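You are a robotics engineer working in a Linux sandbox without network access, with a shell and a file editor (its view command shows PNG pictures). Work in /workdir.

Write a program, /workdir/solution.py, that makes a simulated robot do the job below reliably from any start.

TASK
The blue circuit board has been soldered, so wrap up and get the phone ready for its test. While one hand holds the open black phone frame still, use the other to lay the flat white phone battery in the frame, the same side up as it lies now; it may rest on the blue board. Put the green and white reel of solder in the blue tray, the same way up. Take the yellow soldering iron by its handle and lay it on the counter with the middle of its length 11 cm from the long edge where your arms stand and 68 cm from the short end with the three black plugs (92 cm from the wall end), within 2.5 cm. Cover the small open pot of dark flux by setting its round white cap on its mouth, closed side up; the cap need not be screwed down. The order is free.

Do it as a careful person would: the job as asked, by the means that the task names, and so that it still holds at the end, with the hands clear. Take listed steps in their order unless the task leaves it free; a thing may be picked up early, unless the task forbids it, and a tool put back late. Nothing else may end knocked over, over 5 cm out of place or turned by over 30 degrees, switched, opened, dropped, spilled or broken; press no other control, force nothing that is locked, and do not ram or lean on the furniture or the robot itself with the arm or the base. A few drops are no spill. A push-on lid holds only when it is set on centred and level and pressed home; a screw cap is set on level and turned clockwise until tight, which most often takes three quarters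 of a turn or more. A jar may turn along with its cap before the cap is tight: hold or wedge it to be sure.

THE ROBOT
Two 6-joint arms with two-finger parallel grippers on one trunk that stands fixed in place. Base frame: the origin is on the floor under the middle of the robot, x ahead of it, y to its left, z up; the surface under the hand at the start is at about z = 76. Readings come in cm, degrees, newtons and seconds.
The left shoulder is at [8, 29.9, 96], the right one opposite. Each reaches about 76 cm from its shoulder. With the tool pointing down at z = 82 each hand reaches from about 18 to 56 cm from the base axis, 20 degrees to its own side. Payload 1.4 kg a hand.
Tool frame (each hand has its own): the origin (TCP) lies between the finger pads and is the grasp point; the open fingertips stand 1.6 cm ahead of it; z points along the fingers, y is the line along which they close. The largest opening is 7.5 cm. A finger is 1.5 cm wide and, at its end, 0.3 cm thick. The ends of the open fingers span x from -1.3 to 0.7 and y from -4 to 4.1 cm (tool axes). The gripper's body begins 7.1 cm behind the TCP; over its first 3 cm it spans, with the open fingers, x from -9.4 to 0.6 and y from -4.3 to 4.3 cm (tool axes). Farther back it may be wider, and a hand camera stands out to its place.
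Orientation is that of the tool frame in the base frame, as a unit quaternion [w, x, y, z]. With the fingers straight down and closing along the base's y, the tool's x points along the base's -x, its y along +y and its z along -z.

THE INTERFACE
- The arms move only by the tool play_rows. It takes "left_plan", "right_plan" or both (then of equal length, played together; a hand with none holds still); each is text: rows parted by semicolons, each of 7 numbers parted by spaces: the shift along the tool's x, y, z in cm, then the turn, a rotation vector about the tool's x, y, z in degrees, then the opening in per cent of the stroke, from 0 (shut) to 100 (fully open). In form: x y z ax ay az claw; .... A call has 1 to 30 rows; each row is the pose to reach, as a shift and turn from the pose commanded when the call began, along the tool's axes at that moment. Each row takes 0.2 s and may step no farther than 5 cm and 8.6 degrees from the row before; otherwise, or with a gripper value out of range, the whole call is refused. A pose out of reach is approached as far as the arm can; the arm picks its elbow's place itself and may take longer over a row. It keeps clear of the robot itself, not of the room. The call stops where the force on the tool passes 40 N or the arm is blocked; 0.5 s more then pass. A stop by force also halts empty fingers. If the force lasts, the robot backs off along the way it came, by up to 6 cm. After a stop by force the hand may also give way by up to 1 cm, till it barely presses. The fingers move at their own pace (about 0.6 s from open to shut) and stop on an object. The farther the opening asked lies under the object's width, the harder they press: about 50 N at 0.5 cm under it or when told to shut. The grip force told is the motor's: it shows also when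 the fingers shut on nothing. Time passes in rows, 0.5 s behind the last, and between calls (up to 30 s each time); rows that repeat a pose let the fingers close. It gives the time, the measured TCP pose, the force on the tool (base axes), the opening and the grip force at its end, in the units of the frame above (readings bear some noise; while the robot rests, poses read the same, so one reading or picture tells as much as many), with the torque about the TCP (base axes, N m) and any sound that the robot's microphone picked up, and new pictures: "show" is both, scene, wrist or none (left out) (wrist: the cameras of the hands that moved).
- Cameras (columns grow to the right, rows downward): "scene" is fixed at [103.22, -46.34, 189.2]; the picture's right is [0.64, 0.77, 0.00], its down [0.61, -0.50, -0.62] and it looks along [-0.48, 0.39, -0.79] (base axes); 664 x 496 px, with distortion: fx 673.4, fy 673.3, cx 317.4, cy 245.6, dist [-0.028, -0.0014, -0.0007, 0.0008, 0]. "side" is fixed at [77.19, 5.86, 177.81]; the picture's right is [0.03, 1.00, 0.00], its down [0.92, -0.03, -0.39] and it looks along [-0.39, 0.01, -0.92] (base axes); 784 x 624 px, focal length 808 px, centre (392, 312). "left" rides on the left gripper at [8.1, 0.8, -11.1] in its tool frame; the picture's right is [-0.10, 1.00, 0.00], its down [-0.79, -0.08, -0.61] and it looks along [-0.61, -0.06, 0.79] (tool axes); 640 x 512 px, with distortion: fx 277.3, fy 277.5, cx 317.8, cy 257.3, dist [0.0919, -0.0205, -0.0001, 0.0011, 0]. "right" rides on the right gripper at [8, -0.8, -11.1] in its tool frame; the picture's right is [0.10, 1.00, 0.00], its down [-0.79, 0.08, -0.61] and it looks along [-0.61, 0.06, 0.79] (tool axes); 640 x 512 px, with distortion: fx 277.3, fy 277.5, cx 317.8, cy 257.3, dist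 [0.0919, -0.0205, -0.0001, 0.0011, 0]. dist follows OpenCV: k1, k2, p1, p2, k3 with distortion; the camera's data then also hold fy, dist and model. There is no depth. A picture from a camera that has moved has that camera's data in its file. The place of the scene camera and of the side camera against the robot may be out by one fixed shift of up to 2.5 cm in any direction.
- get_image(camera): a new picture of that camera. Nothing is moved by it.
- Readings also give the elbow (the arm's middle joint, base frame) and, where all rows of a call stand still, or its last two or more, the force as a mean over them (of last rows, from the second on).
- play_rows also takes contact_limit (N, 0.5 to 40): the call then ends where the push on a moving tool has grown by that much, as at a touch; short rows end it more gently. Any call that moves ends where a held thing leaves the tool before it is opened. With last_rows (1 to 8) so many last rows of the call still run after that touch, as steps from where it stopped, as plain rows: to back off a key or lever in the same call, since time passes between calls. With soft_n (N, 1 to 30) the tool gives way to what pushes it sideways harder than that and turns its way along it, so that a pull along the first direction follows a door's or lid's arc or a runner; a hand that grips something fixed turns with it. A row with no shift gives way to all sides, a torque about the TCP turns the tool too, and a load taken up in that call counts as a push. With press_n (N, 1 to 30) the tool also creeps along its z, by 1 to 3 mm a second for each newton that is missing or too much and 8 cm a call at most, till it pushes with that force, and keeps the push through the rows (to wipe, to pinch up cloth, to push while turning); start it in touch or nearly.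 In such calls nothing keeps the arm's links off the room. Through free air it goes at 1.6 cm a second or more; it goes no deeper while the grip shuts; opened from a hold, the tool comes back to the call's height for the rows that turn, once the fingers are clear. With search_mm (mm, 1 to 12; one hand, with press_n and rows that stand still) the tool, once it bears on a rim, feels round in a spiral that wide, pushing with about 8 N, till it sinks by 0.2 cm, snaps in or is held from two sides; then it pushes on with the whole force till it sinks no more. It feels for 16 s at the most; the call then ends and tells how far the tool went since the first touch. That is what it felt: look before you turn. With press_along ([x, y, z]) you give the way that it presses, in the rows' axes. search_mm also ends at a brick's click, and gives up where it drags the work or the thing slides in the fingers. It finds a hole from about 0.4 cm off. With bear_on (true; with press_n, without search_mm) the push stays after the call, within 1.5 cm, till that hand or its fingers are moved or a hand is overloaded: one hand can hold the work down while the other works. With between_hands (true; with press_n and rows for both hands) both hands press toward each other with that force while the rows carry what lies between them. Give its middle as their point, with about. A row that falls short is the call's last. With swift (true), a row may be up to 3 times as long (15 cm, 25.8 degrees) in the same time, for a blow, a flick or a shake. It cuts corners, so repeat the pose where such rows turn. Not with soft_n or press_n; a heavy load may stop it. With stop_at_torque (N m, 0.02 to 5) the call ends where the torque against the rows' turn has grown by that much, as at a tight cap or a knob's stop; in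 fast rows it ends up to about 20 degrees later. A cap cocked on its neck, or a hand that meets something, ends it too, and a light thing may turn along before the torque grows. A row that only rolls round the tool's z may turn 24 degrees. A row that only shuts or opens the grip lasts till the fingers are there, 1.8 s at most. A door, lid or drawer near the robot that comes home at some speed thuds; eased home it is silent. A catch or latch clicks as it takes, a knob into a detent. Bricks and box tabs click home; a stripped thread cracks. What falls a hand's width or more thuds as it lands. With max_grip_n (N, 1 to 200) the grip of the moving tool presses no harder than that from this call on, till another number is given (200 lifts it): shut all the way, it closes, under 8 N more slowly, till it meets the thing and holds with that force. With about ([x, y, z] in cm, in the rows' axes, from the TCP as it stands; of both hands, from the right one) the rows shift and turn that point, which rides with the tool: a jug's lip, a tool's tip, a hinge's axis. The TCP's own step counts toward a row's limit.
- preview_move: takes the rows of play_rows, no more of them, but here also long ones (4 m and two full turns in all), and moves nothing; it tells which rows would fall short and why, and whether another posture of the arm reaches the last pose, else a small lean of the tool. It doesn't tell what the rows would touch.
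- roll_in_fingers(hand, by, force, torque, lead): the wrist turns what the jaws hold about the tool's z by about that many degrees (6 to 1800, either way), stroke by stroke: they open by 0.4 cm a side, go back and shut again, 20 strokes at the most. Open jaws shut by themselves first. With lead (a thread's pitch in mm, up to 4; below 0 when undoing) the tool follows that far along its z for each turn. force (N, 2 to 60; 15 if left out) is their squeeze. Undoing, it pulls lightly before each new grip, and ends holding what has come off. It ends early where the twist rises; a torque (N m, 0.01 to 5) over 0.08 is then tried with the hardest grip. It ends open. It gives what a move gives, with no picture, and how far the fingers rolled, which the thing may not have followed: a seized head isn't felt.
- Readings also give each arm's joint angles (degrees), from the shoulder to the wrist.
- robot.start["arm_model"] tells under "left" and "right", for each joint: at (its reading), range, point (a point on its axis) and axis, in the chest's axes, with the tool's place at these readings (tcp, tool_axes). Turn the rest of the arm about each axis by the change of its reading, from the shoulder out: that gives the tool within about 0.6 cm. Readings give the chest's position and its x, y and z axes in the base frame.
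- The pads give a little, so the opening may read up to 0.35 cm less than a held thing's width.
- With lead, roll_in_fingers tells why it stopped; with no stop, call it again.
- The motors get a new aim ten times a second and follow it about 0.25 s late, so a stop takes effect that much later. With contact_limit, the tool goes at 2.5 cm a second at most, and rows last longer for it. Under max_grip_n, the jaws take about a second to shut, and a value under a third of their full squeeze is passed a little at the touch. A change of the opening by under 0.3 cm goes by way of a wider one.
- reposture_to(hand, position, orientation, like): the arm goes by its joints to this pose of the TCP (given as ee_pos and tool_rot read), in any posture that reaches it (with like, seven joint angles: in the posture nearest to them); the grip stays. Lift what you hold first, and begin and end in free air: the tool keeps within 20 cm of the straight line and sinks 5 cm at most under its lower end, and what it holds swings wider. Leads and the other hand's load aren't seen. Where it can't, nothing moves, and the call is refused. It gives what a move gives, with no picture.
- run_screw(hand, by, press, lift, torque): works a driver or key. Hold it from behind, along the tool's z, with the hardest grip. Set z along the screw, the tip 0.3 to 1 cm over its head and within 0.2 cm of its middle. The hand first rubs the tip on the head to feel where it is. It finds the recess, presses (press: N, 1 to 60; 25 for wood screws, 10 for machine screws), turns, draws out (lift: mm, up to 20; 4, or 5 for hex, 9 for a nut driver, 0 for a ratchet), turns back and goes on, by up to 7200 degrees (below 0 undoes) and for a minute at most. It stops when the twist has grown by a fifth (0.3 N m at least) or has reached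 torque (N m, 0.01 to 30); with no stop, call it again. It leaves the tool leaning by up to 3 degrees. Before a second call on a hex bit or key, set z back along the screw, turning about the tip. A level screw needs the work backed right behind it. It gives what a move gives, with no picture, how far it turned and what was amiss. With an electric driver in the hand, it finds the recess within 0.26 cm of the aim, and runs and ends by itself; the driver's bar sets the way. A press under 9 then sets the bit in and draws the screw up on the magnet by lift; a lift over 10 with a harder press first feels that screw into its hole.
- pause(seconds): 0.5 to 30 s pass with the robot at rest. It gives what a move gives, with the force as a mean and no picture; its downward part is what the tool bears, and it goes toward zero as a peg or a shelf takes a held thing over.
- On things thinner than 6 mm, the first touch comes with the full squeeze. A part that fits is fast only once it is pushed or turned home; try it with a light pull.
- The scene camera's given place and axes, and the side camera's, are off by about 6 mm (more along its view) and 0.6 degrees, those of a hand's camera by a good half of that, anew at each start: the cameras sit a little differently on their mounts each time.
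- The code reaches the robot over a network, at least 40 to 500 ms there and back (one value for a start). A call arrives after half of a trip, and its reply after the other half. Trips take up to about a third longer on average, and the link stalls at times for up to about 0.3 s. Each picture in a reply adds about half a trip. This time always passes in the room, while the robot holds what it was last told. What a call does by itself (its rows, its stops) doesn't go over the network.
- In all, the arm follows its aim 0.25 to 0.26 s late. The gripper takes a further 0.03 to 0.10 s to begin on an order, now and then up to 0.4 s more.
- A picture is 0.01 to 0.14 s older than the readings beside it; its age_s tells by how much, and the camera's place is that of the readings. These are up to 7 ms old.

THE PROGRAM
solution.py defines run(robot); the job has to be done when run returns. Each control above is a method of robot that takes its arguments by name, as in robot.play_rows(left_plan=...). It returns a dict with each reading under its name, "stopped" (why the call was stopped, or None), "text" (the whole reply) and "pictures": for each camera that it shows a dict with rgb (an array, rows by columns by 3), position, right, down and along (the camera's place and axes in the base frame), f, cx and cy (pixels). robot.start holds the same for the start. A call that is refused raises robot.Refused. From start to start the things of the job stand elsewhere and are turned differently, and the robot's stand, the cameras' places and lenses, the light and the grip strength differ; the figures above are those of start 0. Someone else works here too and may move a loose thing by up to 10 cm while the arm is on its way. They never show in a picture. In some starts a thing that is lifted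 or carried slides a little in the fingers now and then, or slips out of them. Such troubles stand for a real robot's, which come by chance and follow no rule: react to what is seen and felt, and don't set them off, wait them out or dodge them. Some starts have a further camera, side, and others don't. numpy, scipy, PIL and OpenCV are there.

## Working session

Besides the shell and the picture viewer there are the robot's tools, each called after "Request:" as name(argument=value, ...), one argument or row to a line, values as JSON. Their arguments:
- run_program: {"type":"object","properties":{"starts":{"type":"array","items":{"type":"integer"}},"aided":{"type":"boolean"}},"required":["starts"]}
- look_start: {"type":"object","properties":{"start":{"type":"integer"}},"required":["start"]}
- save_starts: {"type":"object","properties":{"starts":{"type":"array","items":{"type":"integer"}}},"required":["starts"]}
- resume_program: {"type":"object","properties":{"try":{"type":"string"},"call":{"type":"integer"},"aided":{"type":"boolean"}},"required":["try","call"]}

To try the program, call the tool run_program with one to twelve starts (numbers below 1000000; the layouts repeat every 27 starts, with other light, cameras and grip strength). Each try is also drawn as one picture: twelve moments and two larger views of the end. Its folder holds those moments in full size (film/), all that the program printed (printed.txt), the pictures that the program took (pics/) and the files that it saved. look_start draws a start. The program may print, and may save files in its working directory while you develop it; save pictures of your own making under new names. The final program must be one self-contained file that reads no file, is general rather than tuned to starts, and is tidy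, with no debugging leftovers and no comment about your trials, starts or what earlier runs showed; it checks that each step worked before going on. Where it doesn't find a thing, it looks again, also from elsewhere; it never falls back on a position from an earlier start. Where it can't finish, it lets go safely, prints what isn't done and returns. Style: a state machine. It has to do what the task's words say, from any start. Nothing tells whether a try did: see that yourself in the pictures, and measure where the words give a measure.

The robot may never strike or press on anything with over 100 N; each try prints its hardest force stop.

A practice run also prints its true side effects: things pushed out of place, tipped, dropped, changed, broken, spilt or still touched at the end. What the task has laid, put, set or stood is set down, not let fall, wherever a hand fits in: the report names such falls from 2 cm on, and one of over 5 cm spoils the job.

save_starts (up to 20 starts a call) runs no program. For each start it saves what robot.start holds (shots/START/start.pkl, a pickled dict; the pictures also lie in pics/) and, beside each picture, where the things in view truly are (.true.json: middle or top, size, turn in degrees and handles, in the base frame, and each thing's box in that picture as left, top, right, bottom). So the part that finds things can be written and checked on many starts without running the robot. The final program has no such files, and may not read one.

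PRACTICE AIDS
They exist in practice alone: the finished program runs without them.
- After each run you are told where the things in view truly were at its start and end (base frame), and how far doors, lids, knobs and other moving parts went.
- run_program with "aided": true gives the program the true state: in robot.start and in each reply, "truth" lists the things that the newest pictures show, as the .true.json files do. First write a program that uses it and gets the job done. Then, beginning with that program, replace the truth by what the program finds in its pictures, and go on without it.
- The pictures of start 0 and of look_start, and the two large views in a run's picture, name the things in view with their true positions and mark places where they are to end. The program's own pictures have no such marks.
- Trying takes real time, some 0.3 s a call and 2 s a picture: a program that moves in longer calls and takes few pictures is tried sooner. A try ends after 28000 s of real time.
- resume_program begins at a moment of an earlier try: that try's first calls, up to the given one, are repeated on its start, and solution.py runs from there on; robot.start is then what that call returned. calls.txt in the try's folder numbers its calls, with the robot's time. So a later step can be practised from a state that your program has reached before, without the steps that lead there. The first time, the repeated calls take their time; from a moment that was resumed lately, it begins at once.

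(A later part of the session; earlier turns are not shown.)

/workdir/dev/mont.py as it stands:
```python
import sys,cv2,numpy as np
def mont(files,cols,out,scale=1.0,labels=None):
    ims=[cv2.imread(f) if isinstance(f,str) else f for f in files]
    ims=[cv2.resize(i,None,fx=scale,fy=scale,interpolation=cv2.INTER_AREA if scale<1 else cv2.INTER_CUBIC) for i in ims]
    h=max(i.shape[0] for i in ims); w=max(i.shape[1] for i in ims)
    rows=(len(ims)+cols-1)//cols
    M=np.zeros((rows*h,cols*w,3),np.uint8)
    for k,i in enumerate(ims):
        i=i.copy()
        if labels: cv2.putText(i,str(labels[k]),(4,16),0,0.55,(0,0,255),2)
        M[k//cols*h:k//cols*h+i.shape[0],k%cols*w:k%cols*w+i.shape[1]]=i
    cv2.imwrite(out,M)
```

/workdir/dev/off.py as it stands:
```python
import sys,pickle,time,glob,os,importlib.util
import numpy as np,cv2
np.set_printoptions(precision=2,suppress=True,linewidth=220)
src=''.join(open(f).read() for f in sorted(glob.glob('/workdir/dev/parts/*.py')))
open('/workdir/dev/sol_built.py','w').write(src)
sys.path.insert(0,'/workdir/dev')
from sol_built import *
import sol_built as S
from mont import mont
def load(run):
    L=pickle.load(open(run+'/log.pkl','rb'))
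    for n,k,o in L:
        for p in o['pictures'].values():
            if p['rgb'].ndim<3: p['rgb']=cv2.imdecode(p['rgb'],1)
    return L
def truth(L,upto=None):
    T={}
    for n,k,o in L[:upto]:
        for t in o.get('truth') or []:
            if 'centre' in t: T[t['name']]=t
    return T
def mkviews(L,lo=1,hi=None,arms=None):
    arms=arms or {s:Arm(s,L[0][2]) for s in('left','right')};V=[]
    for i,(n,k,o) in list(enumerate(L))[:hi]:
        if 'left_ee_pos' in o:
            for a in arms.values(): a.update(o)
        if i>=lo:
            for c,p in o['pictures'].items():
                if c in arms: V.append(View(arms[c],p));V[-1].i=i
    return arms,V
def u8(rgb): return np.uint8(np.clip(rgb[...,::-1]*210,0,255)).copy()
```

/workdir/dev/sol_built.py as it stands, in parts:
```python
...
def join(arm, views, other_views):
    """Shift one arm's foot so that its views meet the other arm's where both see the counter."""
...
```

Request:
run_program(
  starts=[0],
  aided=true,
)

```text
start 0: the program ran to its end; ended at 1594 s after 1708 calls; force stops 0; side effects: phone frame was pushed out of place; picture: runs/007_start0/film.png
truly, at the start (base frame, cm): phone frame middle [49.5, 18.5, 76.3], turned -92.0 degrees; white phone battery middle [45.3, 33.0, 76.3], turned 71.0 degrees; solder reel middle [52.3, -28.6, 77.5], turned 61.0 degrees; blue parts tray top [45.5, -12.0, 76.3], turned -90.0 degrees; yellow soldering iron middle [58.3, 10.1, 77.1], turned 121.0 degrees; repair counter top [54.0, 23.0, 76.0], turned -90.0 degrees; white flux pot cap middle [44.8, 44.0, 76.5], turned -90.0 degrees; small flux pot middle [55.6, 32.9, 78.3], turned -78.0 degrees; blue parts tray middle [45.5, -12.0, 76.8], turned -90.0 degrees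; warmer key middle [63.7, -30.2, 81.6], slid to -0.0 (shut 0.0, open 0.2); steel pry rod middle [60.8, -20.5, 76.3], turned -108.0 degrees; metal shield plate middle [55.2, -7.5, 76.5], turned -128.0 degrees; screen warmer middle [66.2, -39.5, 79.3], turned -90.0 degrees; white wall charger middle [62.0, -12.7, 77.1], turned -105.0 degrees; glass screen guard middle [56.7, -7.0, 76.1], turned -151.0 degrees; black back cover middle [57.4, -7.1, 76.3], turned -128.0 degrees
truly, at the end (base frame, cm): phone frame middle [53.5, 14.1, 76.3], turned -89.0 degrees; white phone battery middle [48.7, 23.2, 76.7], turned 85.0 degrees; solder reel middle [47.1, -12.2, 77.9], turned 61.0 degrees; blue parts tray top [45.5, -12.0, 76.3], turned -90.0 degrees; yellow soldering iron middle [51.1, -0.3, 77.1], turned -164.0 degrees; repair counter top [54.0, 23.0, 76.0], turned -90.0 degrees; white flux pot cap middle [55.9, 32.9, 80.7], turned -90.0 degrees; small flux pot middle [55.9, 32.9, 78.3], turned -78.0 degrees; blue parts tray middle [45.5, -12.0, 76.8], turned -90.0 degrees; yellow cord middle [47.5, 39.4, 76.7]; green precision screwdriver middle [53.0, 43.2, 76.6], turned -25.0 degrees; black speaker module middle [58.5, 26.8, 76.2], turned -77.0 degrees; blue circuit board middle [54.0, 15.6, 76.4], turned -92.0 degrees; steel pry rod middle [60.8, -20.5, 76.3], turned -108.0 degrees; metal shield plate middle [55.2, -7.5, 76.5], turned -128.0 degrees; green charging board middle [60.2, 28.7, 76.1], turned -58.0 degrees
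truly, parts that move: warmer key slides from 0 (shut) to 2 (open) mm: -0 at the start, -0 to -0 on the way, -0 at the end
     lower [-0.94  1.7   1.31] lag 1040.10 ang 4.60 [-2.4 10.6 -1.6]
      lower [-0.94  1.7   1.31] lag 1040.35 ang 4.60 [-2.9 10.2 -2.5]
      lower [-0.94  1.7   1.31] lag 1040.59 ang 4.60 [-3.4 11.2 -2.7]
      lower [-0.94  1.7   1.31] lag 1040.84 ang 4.60 [-2.9 10.1 -2.1]
      lower [-0.94  1.7   1.31] lag 1041.08 ang 4.60 [-3.  10.5 -2.8]
      lower [-0.94  1.7   1.31] lag 1041.33 ang 4.60 [-3.9 11.4 -1.3]
      lower [-0.94  1.7   1.31] lag 1041.58 ang 4.60 [-2.7 10.5 -2.5]
      lower [-0.94  1.7   1.31] lag 1041.82 ang 4.60 [-2.8 10.3 -1.9]
      lower [-0.94  1.7   1.31] lag 1042.07 ang 4.60 [-3.7 11.2 -2.4]
      lower [-0.94  1.7   1.31] lag 1042.31 ang 4.60 [-3.6 10.3 -1.3]
      lower [-0.94  1.7   1.31] lag 1042.56 ang 4.60 [-3.9 10.4 -2. ]
      lower [-0.94  1.7   1.31] lag 1042.80 ang 4.60 [-2.7  9.8 -1.9]
      lower [-0.94  1.7   1.31] lag 1043.05 ang 4.60 [-2.8 10.8 -3. ]
      lower [-0.94  1.7   1.31] lag 1043.30 ang 4.60 [-3.3 10.5 -1.3]
      lower [-0.94  1.7   1.31] lag 1043.54 ang 4.60 [-2.4 10.5 -2.5]
      lower [-0.94  1.7   1.3 ] lag 1043.78 ang 4.60 [-3.  10.5 -2.5]
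      lower [-0.94  1.7   1.3 ] lag 1044.02 ang 4.60 [-2.6 11.1 -1.9]
   touch True
cap
   plan 0.16374665541675487 ((0, 30, 0, np.float64(-0.0)),)
   look cap 0.83 [ 0.16  0.01 -0.02] -0.0
   look cap 0.47 [ 0.23 -0.02  0.03] -0.0
      lower [-0.19  0.18  3.06] lag 0.00 ang 0.28 [-3.6 -1.7  0.1]
      lower [0.04 0.2  2.08] lag 0.00 ang 0.15 [-0.6  0.   1.2]
      lower [-0.02  0.01  0.8 ] lag 0.00 ang 0.25 [ 0.2 -0.1  1.4]
      lower [0.04 0.05 0.63] lag 0.07 ang 0.27 [1.1 0.8 1. ]
      lower [ 0.04 -0.    0.27] lag 0.00 ang 0.27 [-0.2  0.7  1.8]
      lower [ 0.01 -0.02  0.11] lag 0.08 ang 0.12 [0.7 1.  2.1]
   touch False
   gap 3.4 in hand [ 0.52 -0.02  1.96] [0.51 0.02 1.98]
   gap 3.4
   gap 3.4
      lower [0.05 0.05 3.16] lag 0.00 ang 0.24 [-0.9 -0.7  1.9]
      lower [0.1  0.03 2.03] lag 0.00 ang 0.19 [-5.7  0.5  1.7]
      lower [0.08 0.1  1.18] lag 0.00 ang 0.30 [3.5 0.9 0.2]
      lower [ 0.03 -0.07  0.94] lag 0.00 ang 0.09 [ 0.6 -0.2  2.2]
      lower [-0.11 -0.07  0.37] lag 0.00 ang 0.29 [ 5.1 -0.1  0.6]
      lower [-0.21  0.09  0.01] lag 0.00 ang 0.58 [-6.3 -2.1  2.1]
      lower [ 0.09 -0.11 -0.24] lag 0.00 ang 0.09 [ 3.1  1.6 -1. ]
      lower [ 0.22  0.08 -0.28] lag 0.20 ang 0.61 [1.4 0.5 1.2]
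      lower [ 0.13  0.09 -0.43] lag 0.29 ang 0.42 [-5.3 -0.2  1.7]
      lower [ 0.14  0.04 -0.44] lag 0.52 ang 0.50 [1.1 0.1 3.7]
   touch True
```

```bash
cd /workdir && grep -n "" runs/007_start0/printed.txt | head -130 | cut -c1-150
```

```text
1:[np.True_, np.True_]
2:tray 0.83 [ 46.73 -11.49  76.  ] 0.7
3:reel 0.81 [ 52.26 -27.76  76.19] 0.0
4:iron 0.94 [59.49 10.65 76.  ] 120.7
5:frame 0.46 [50.84 18.84 76.  ] 88.8
6:battery 0.66 [46.41 33.41 75.96] 71.4
7:cap 0.89 [45.87 44.51 75.94] 0.0
8:pot 0.90 [56.81 33.34 76.15] -0.0
9:iron
10:   plan 0.5615808775079698 ((np.float64(-59.25133265568286), 30, 0, np.float64(10.300000000000006)),)
11:   look iron 0.55 [-1.13  0.79  0.  ] 1.5
12:   look iron 0.89 [ 2.05 -1.97  0.  ] 1.0
13:      lower [0.11 0.01 3.19] lag 0.05 ang 0.23 [-11.8   2.6   0.9]
14:      lower [0.3  0.   2.56] lag 0.38 ang 0.91 [-5.3  1.4  1.8]
15:      lower [-0.12  0.07  0.75] lag 0.00 ang 0.86 [-2.3  1.2  0.7]
16:      lower [0.05 0.01 0.41] lag 0.00 ang 0.27 [ 0.  -0.2  0.7]
17:      lower [ 0.05 -0.08  0.06] lag 0.00 ang 0.32 [ 4.1 -0.2  1.6]
18:   touch False
19:   gap 2.1 in hand [ 1.42 -0.02  1.65] [1.36 0.01 1.66]
20:   gap 2.1
21:   gap 2.1
22:      lower [-0.05 -0.01  3.08] lag 0.00 ang 0.37 [-6.7  5.6 -0.6]
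23:      lower [ 0.21 -0.19  2.55] lag 0.43 ang 0.50 [-1.5  1.9  1.7]
24:      lower [-0.24  0.13  0.85] lag 0.00 ang 0.78 [-4.7  4.8  1.2]
25:      lower [ 0.16 -0.21  0.88] lag 0.27 ang 0.65 [-0.7  0.7  2. ]
26:      lower [-0.1   0.07  0.3 ] lag 0.00 ang 0.20 [ 2.3 -2.3  1. ]
27:      lower [-0.12  0.05  0.26] lag 0.20 ang 0.18 [-3.7  2.7  1.4]
28:      lower [0.08 0.04 0.22] lag 0.40 ang 0.14 [-4.1  4.4  2.2]
29:      lower [ 0.15 -0.04  0.19] lag 0.61 ang 0.18 [-4.5  3.3  2.4]
30:   touch True
31:reel
32:   plan 0.1606215590158282 ((0, 30, 0, np.float64(-0.0)),)
33:   look reel 0.75 [-0.27 -0.01  0.32] -0.0
34:   look reel 0.68 [-0.46  0.1   0.22] -0.0
35:      lower [-0.   -0.03  2.58] lag 0.00 ang 0.18 [ 2.6 -0.5  1.2]
36:      lower [ 0.06 -0.1   1.37] lag 0.00 ang 0.25 [0.  0.8 2.8]
37:      lower [-0.15  0.04  0.91] lag 0.00 ang 0.08 [ 0.3 -1.2  1.4]
38:      lower [-0.3  -0.01  0.42] lag 0.00 ang 0.58 [-3.  -1.   1.7]
39:      lower [-0.1   0.    0.08] lag 0.00 ang 0.39 [-3.8  0.   1.5]
40:   touch False
41:   gap 5.23 in hand [ 0.78 -0.04  2.35] [0.64 0.   2.45]
42:   gap 5.23
43:   gap 5.23
44:      lower [ 0.18 -0.03  2.65] lag 0.30 ang 0.76 [-4.  -2.8  0.2]
45:      lower [0.13 0.12 1.56] lag 0.17 ang 0.34 [-1.7 -2.  -0.7]
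46:      lower [0.04 0.13 1.07] lag 0.13 ang 0.17 [-1.6 -0.8  0.5]
47:      lower [0.3  0.19 0.92] lag 0.22 ang 0.33 [-0.6 -0.1  0.9]
48:      lower [-0.11  0.07  0.53] lag 0.06 ang 0.08 [ 0.6 -0.2 -1. ]
49:      lower [0.04 0.01 0.32] lag 0.09 ang 0.26 [-5.6 -2.8  0.6]
50:      lower [0.13 0.   0.28] lag 0.30 ang 0.40 [-6.9 -3.4  1.6]
51:      lower [0.25 0.2  0.3 ] lag 0.56 ang 0.57 [0.9 0.4 2.8]
52:   touch True
53:battery
54:   plan 0.7665216436290265 ((np.float64(71.36936788305383), 25, 0, np.float64(88.77342822749256)),)
55:   look battery 0.64 [ 0.09  0.02 -0.02] -0.1
56:   look battery 0.57 [0.08 0.03 0.  ] -0.2
57:      lower [-0.01  0.05  3.15] lag 0.00 ang 0.14 [1.6 0.3 2.2]
58:      lower [-0.04  0.02  1.98] lag 0.00 ang 0.31 [ 0.3 -0.3  1. ]
59:      lower [-0.03  0.02  0.97] lag 0.00 ang 0.34 [-3.  -0.2  2.6]
60:      lower [0.14 0.02 0.72] lag 0.00 ang 0.51 [ 0.5 -0.2  1.9]
61:      lower [-0.02  0.05  0.39] lag 0.00 ang 0.17 [-0.2  0.8  2.7]
62:      lower [0.01 0.03 0.27] lag 0.12 ang 0.17 [-0.5 -0.4  2.2]
63:      lower [ 0.03 -0.02  0.19] lag 0.28 ang 0.18 [-0.7  0.3  3.8]
64:      lower [ 0.03 -0.01  0.18] lag 0.51 ang 0.18 [-1.5  1.1  5.7]
65:   touch True
66:   gap 4.44 in hand [ 0.42 -0.08  1.95] [0.4  0.03 1.96]
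67:   gap 4.44
68:   hold (np.float64(0.10215084776565506), 75, 35)
69:   look frame 0.37 [-0.31  0.84  0.  ] -0.6
70:   look frame 0.21 [-0.26  0.94  0.  ] -2.6
71:      lower [-0.21 -0.21  2.17] lag 0.00 ang 0.75 [-7.1 -7.2 -0.1]
72:      lower [0.21 0.28 2.04] lag 0.80 ang 1.28 [2.1 1.7 2.3]
73:      lower [-0.09 -0.05  0.78] lag 0.37 ang 0.16 [4.8 4.5 0.2]
74:      lower [-0.05 -0.15  0.29] lag 0.12 ang 0.31 [-11.2  -8.6   1.4]
75:      lower [0.04 0.1  0.28] lag 0.36 ang 0.26 [-7.4 -6.   1.9]
76:      lower [0.18 0.21 0.31] lag 0.63 ang 0.49 [2.9 1.8 2.3]
77:   touch True
78:    [0.5  0.47 0.23] [1.6 0.9 4.4]
79:   gap 4.44
80:      lower [-1.14  5.35  3.71] lag 0.88 ang 7.62 [-2.7 18.4  3.4]
81:      lower [-1.13  5.34  3.71] lag 1.84 ang 7.73 [-3.7 17.5  1.9]
82:      lower [-1.13  5.34  3.71] lag 2.80 ang 7.62 [-3.6 18.3  3.2]
83:      lower [-1.12  5.33  3.71] lag 3.76 ang 7.62 [-4.2 17.6  1.9]
84:      lower [-1.11  5.32  3.71] lag 4.72 ang 7.62 [-3.  16.1  1.6]
85:      lower [-1.09  5.32  3.71] lag 5.68 ang 7.77 [-3.  17.6  2.3]
86:      lower [-1.07  5.3   3.71] lag 6.64 ang 7.65 [-3.7 18.2  3.3]
87:      lower [-1.06  5.29  3.72] lag 7.61 ang 7.65 [-4.1 18.3  2.6]
88:      lower [-1.05  5.29  3.72] lag 8.57 ang 7.65 [-3.7 18.1  1.6]
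89:      lower [-1.04  5.28  3.72] lag 9.53 ang 7.67 [-3.5 17.6  1.9]
90:      lower [-1.03  5.27  3.72] lag 10.49 ang 7.69 [-3.4 17.7  2.7]
91:      lower [-1.03  5.27  3.72] lag 11.45 ang 7.69 [-3.4 18.1  2. ]
92:      lower [-1.02  5.26  3.72] lag 12.41 ang 7.69 [-2.8 17.6  3.3]
93:      lower [-1.03  5.24  3.73] lag 13.38 ang 7.69 [-2.1 17.8  2. ]
94:      lower [-1.02  5.24  3.73] lag 14.34 ang 7.69 [-3.7 18.7  3.3]
95:      lower [-1.01  5.22  3.73] lag 15.30 ang 7.69 [-4.1 17.7  3. ]
96:      lower [-1.    5.21  3.73] lag 16.26 ang 7.58 [-3.2 16.9  2.8]
97:      lower [-1.03  5.23  3.72] lag 17.21 ang 7.90 [-7.3 18.4  1.9]
98:      lower [-1.02  5.22  3.73] lag 18.18 ang 7.77 [-6.1 18.2  2. ]
99:      lower [-1.01  5.21  3.73] lag 19.14 ang 7.77 [-5.7 18.9  2.3]
100:      lower [-1.01  5.2   3.73] lag 20.10 ang 7.80 [-6.  18.2  1.4]
101:      lower [-1.    5.2   3.73] lag 21.06 ang 7.80 [-5.5 17.3  0.7]
102:      lower [-1.    5.19  3.73] lag 22.02 ang 7.80 [-6.5 17.6  2.1]
103:      lower [-0.99  5.19  3.74] lag 22.99 ang 7.93 [-6.2 18.2  1.1]
104:      lower [-0.98  5.18  3.74] lag 23.95 ang 7.93 [-6.3 17.8  0.7]
105:      lower [-0.96  5.18  3.74] lag 24.91 ang 7.92 [-4.4 18.1  2.9]
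106:      lower [-0.95  5.18  3.74] lag 25.87 ang 7.92 [-6.1 17.6  0.7]
107:      lower [-0.95  5.17  3.74] lag 26.83 ang 7.92 [-5.5 17.5  2.2]
108:      lower [-0.95  5.17  3.74] lag 27.79 ang 7.92 [-5.9 17.7  2. ]
109:      lower [-0.94  5.16  3.74] lag 28.75 ang 7.92 [-5.4 16.9  2.2]
110:      lower [-0.94  5.16  3.74] lag 29.71 ang 7.82 [-5.5 17.1  2. ]
111:      lower [-0.93  5.15  3.74] lag 30.67 ang 7.82 [-5.8 16.9  0.3]
112:      lower [-0.93  5.15  3.73] lag 31.62 ang 7.82 [-6.1 17.   2.6]
113:      lower [-0.92  5.14  3.73] lag 32.58 ang 7.82 [-5.7 17.3  2.6]
114:      lower [-0.92  5.14  3.73] lag 33.54 ang 7.82 [-6.  17.9  2.5]
115:      lower [-0.91  5.13  3.73] lag 34.50 ang 7.82 [-5.4 17.2  3. ]
116:      lower [-0.91  5.13  3.73] lag 35.46 ang 7.82 [-5.2 17.4  1.2]
117:      lower [-0.91  5.12  3.74] lag 36.43 ang 7.73 [-5.7 17.   1.7]
118:      lower [-0.91  5.11  3.74] lag 37.39 ang 7.72 [-4.7 16.4  1.3]
119:      lower [-0.9   5.11  3.74] lag 38.35 ang 7.86 [-5.5 17.9  1.6]
120:      lower [-0.9   5.1   3.73] lag 39.30 ang 7.86 [-5.1 18.4  3.2]
121:      lower [-0.89  5.1   3.73] lag 40.26 ang 7.86 [-5.3 17.7  2.1]
122:      lower [-0.89  5.09  3.73] lag 41.22 ang 7.86 [-5.2 17.   2.4]
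123:      lower [-0.88  5.09  3.73] lag 42.18 ang 7.86 [-4.9 17.7  1.7]
124:      lower [-0.88  5.08  3.73] lag 43.14 ang 7.77 [-4.3 17.   3.4]
125:      lower [-0.87  5.08  3.73] lag 44.10 ang 7.77 [-5.2 17.4  1.8]
126:      lower [-0.87  5.07  3.72] lag 45.05 ang 7.77 [-5.4 16.7  1.7]
127:      lower [-0.85  5.06  3.73] lag 46.02 ang 7.78 [-2.3 16.8  1.3]
128:      lower [-0.85  5.06  3.72] lag 46.97 ang 7.78 [-4.4 17.4  2.3]
129:      lower [-0.85  5.06  3.72] lag 47.93 ang 7.78 [-3.6 16.2  1.4]
130:      lower [-0.84  5.05  3.71] lag 48.88 ang 7.78 [-5.8 17.1  3. ]
```

View /workdir/runs/007_start0/film.png

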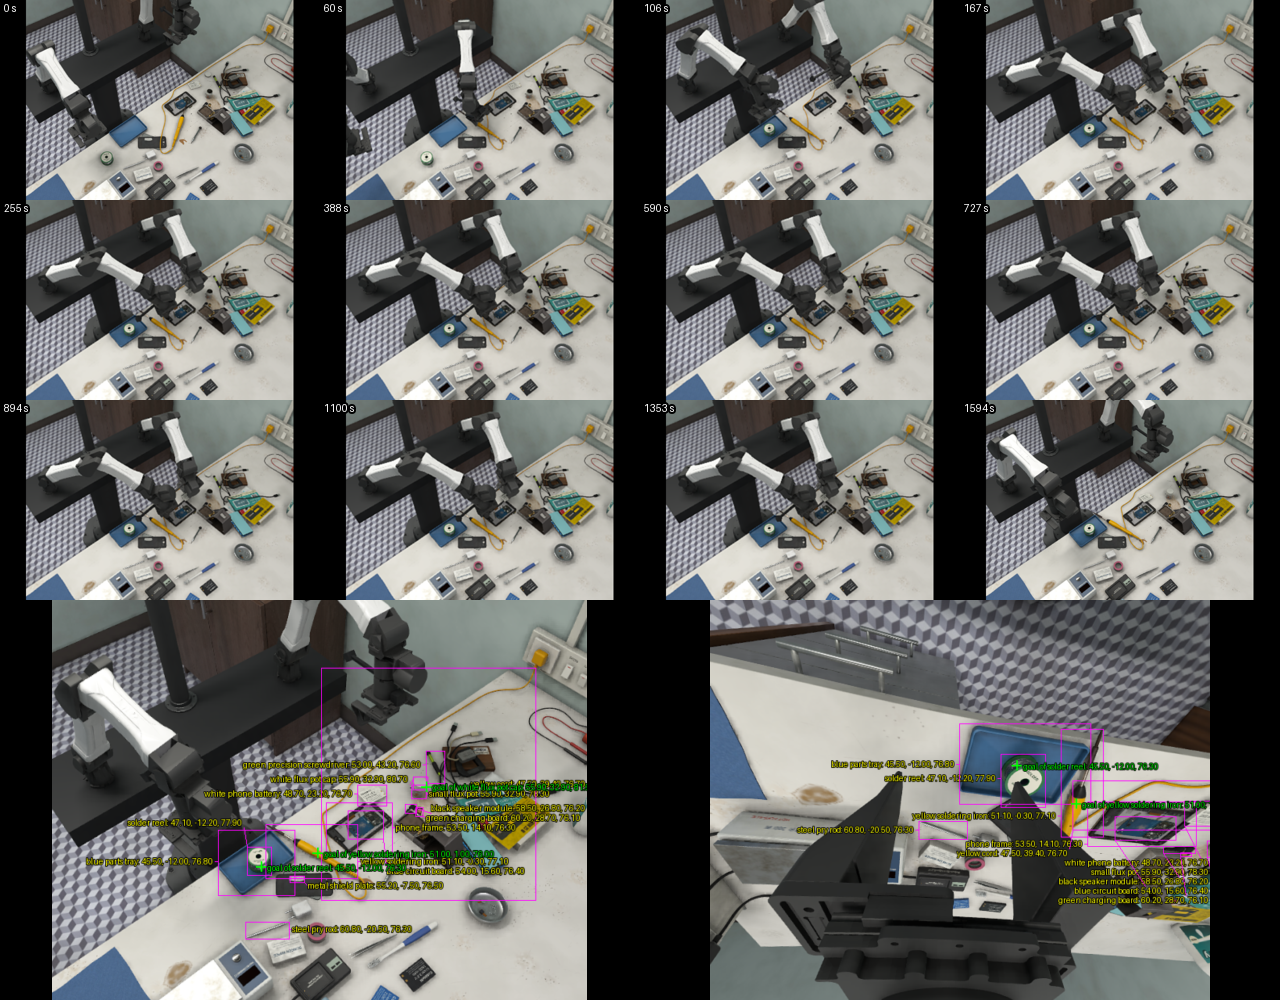

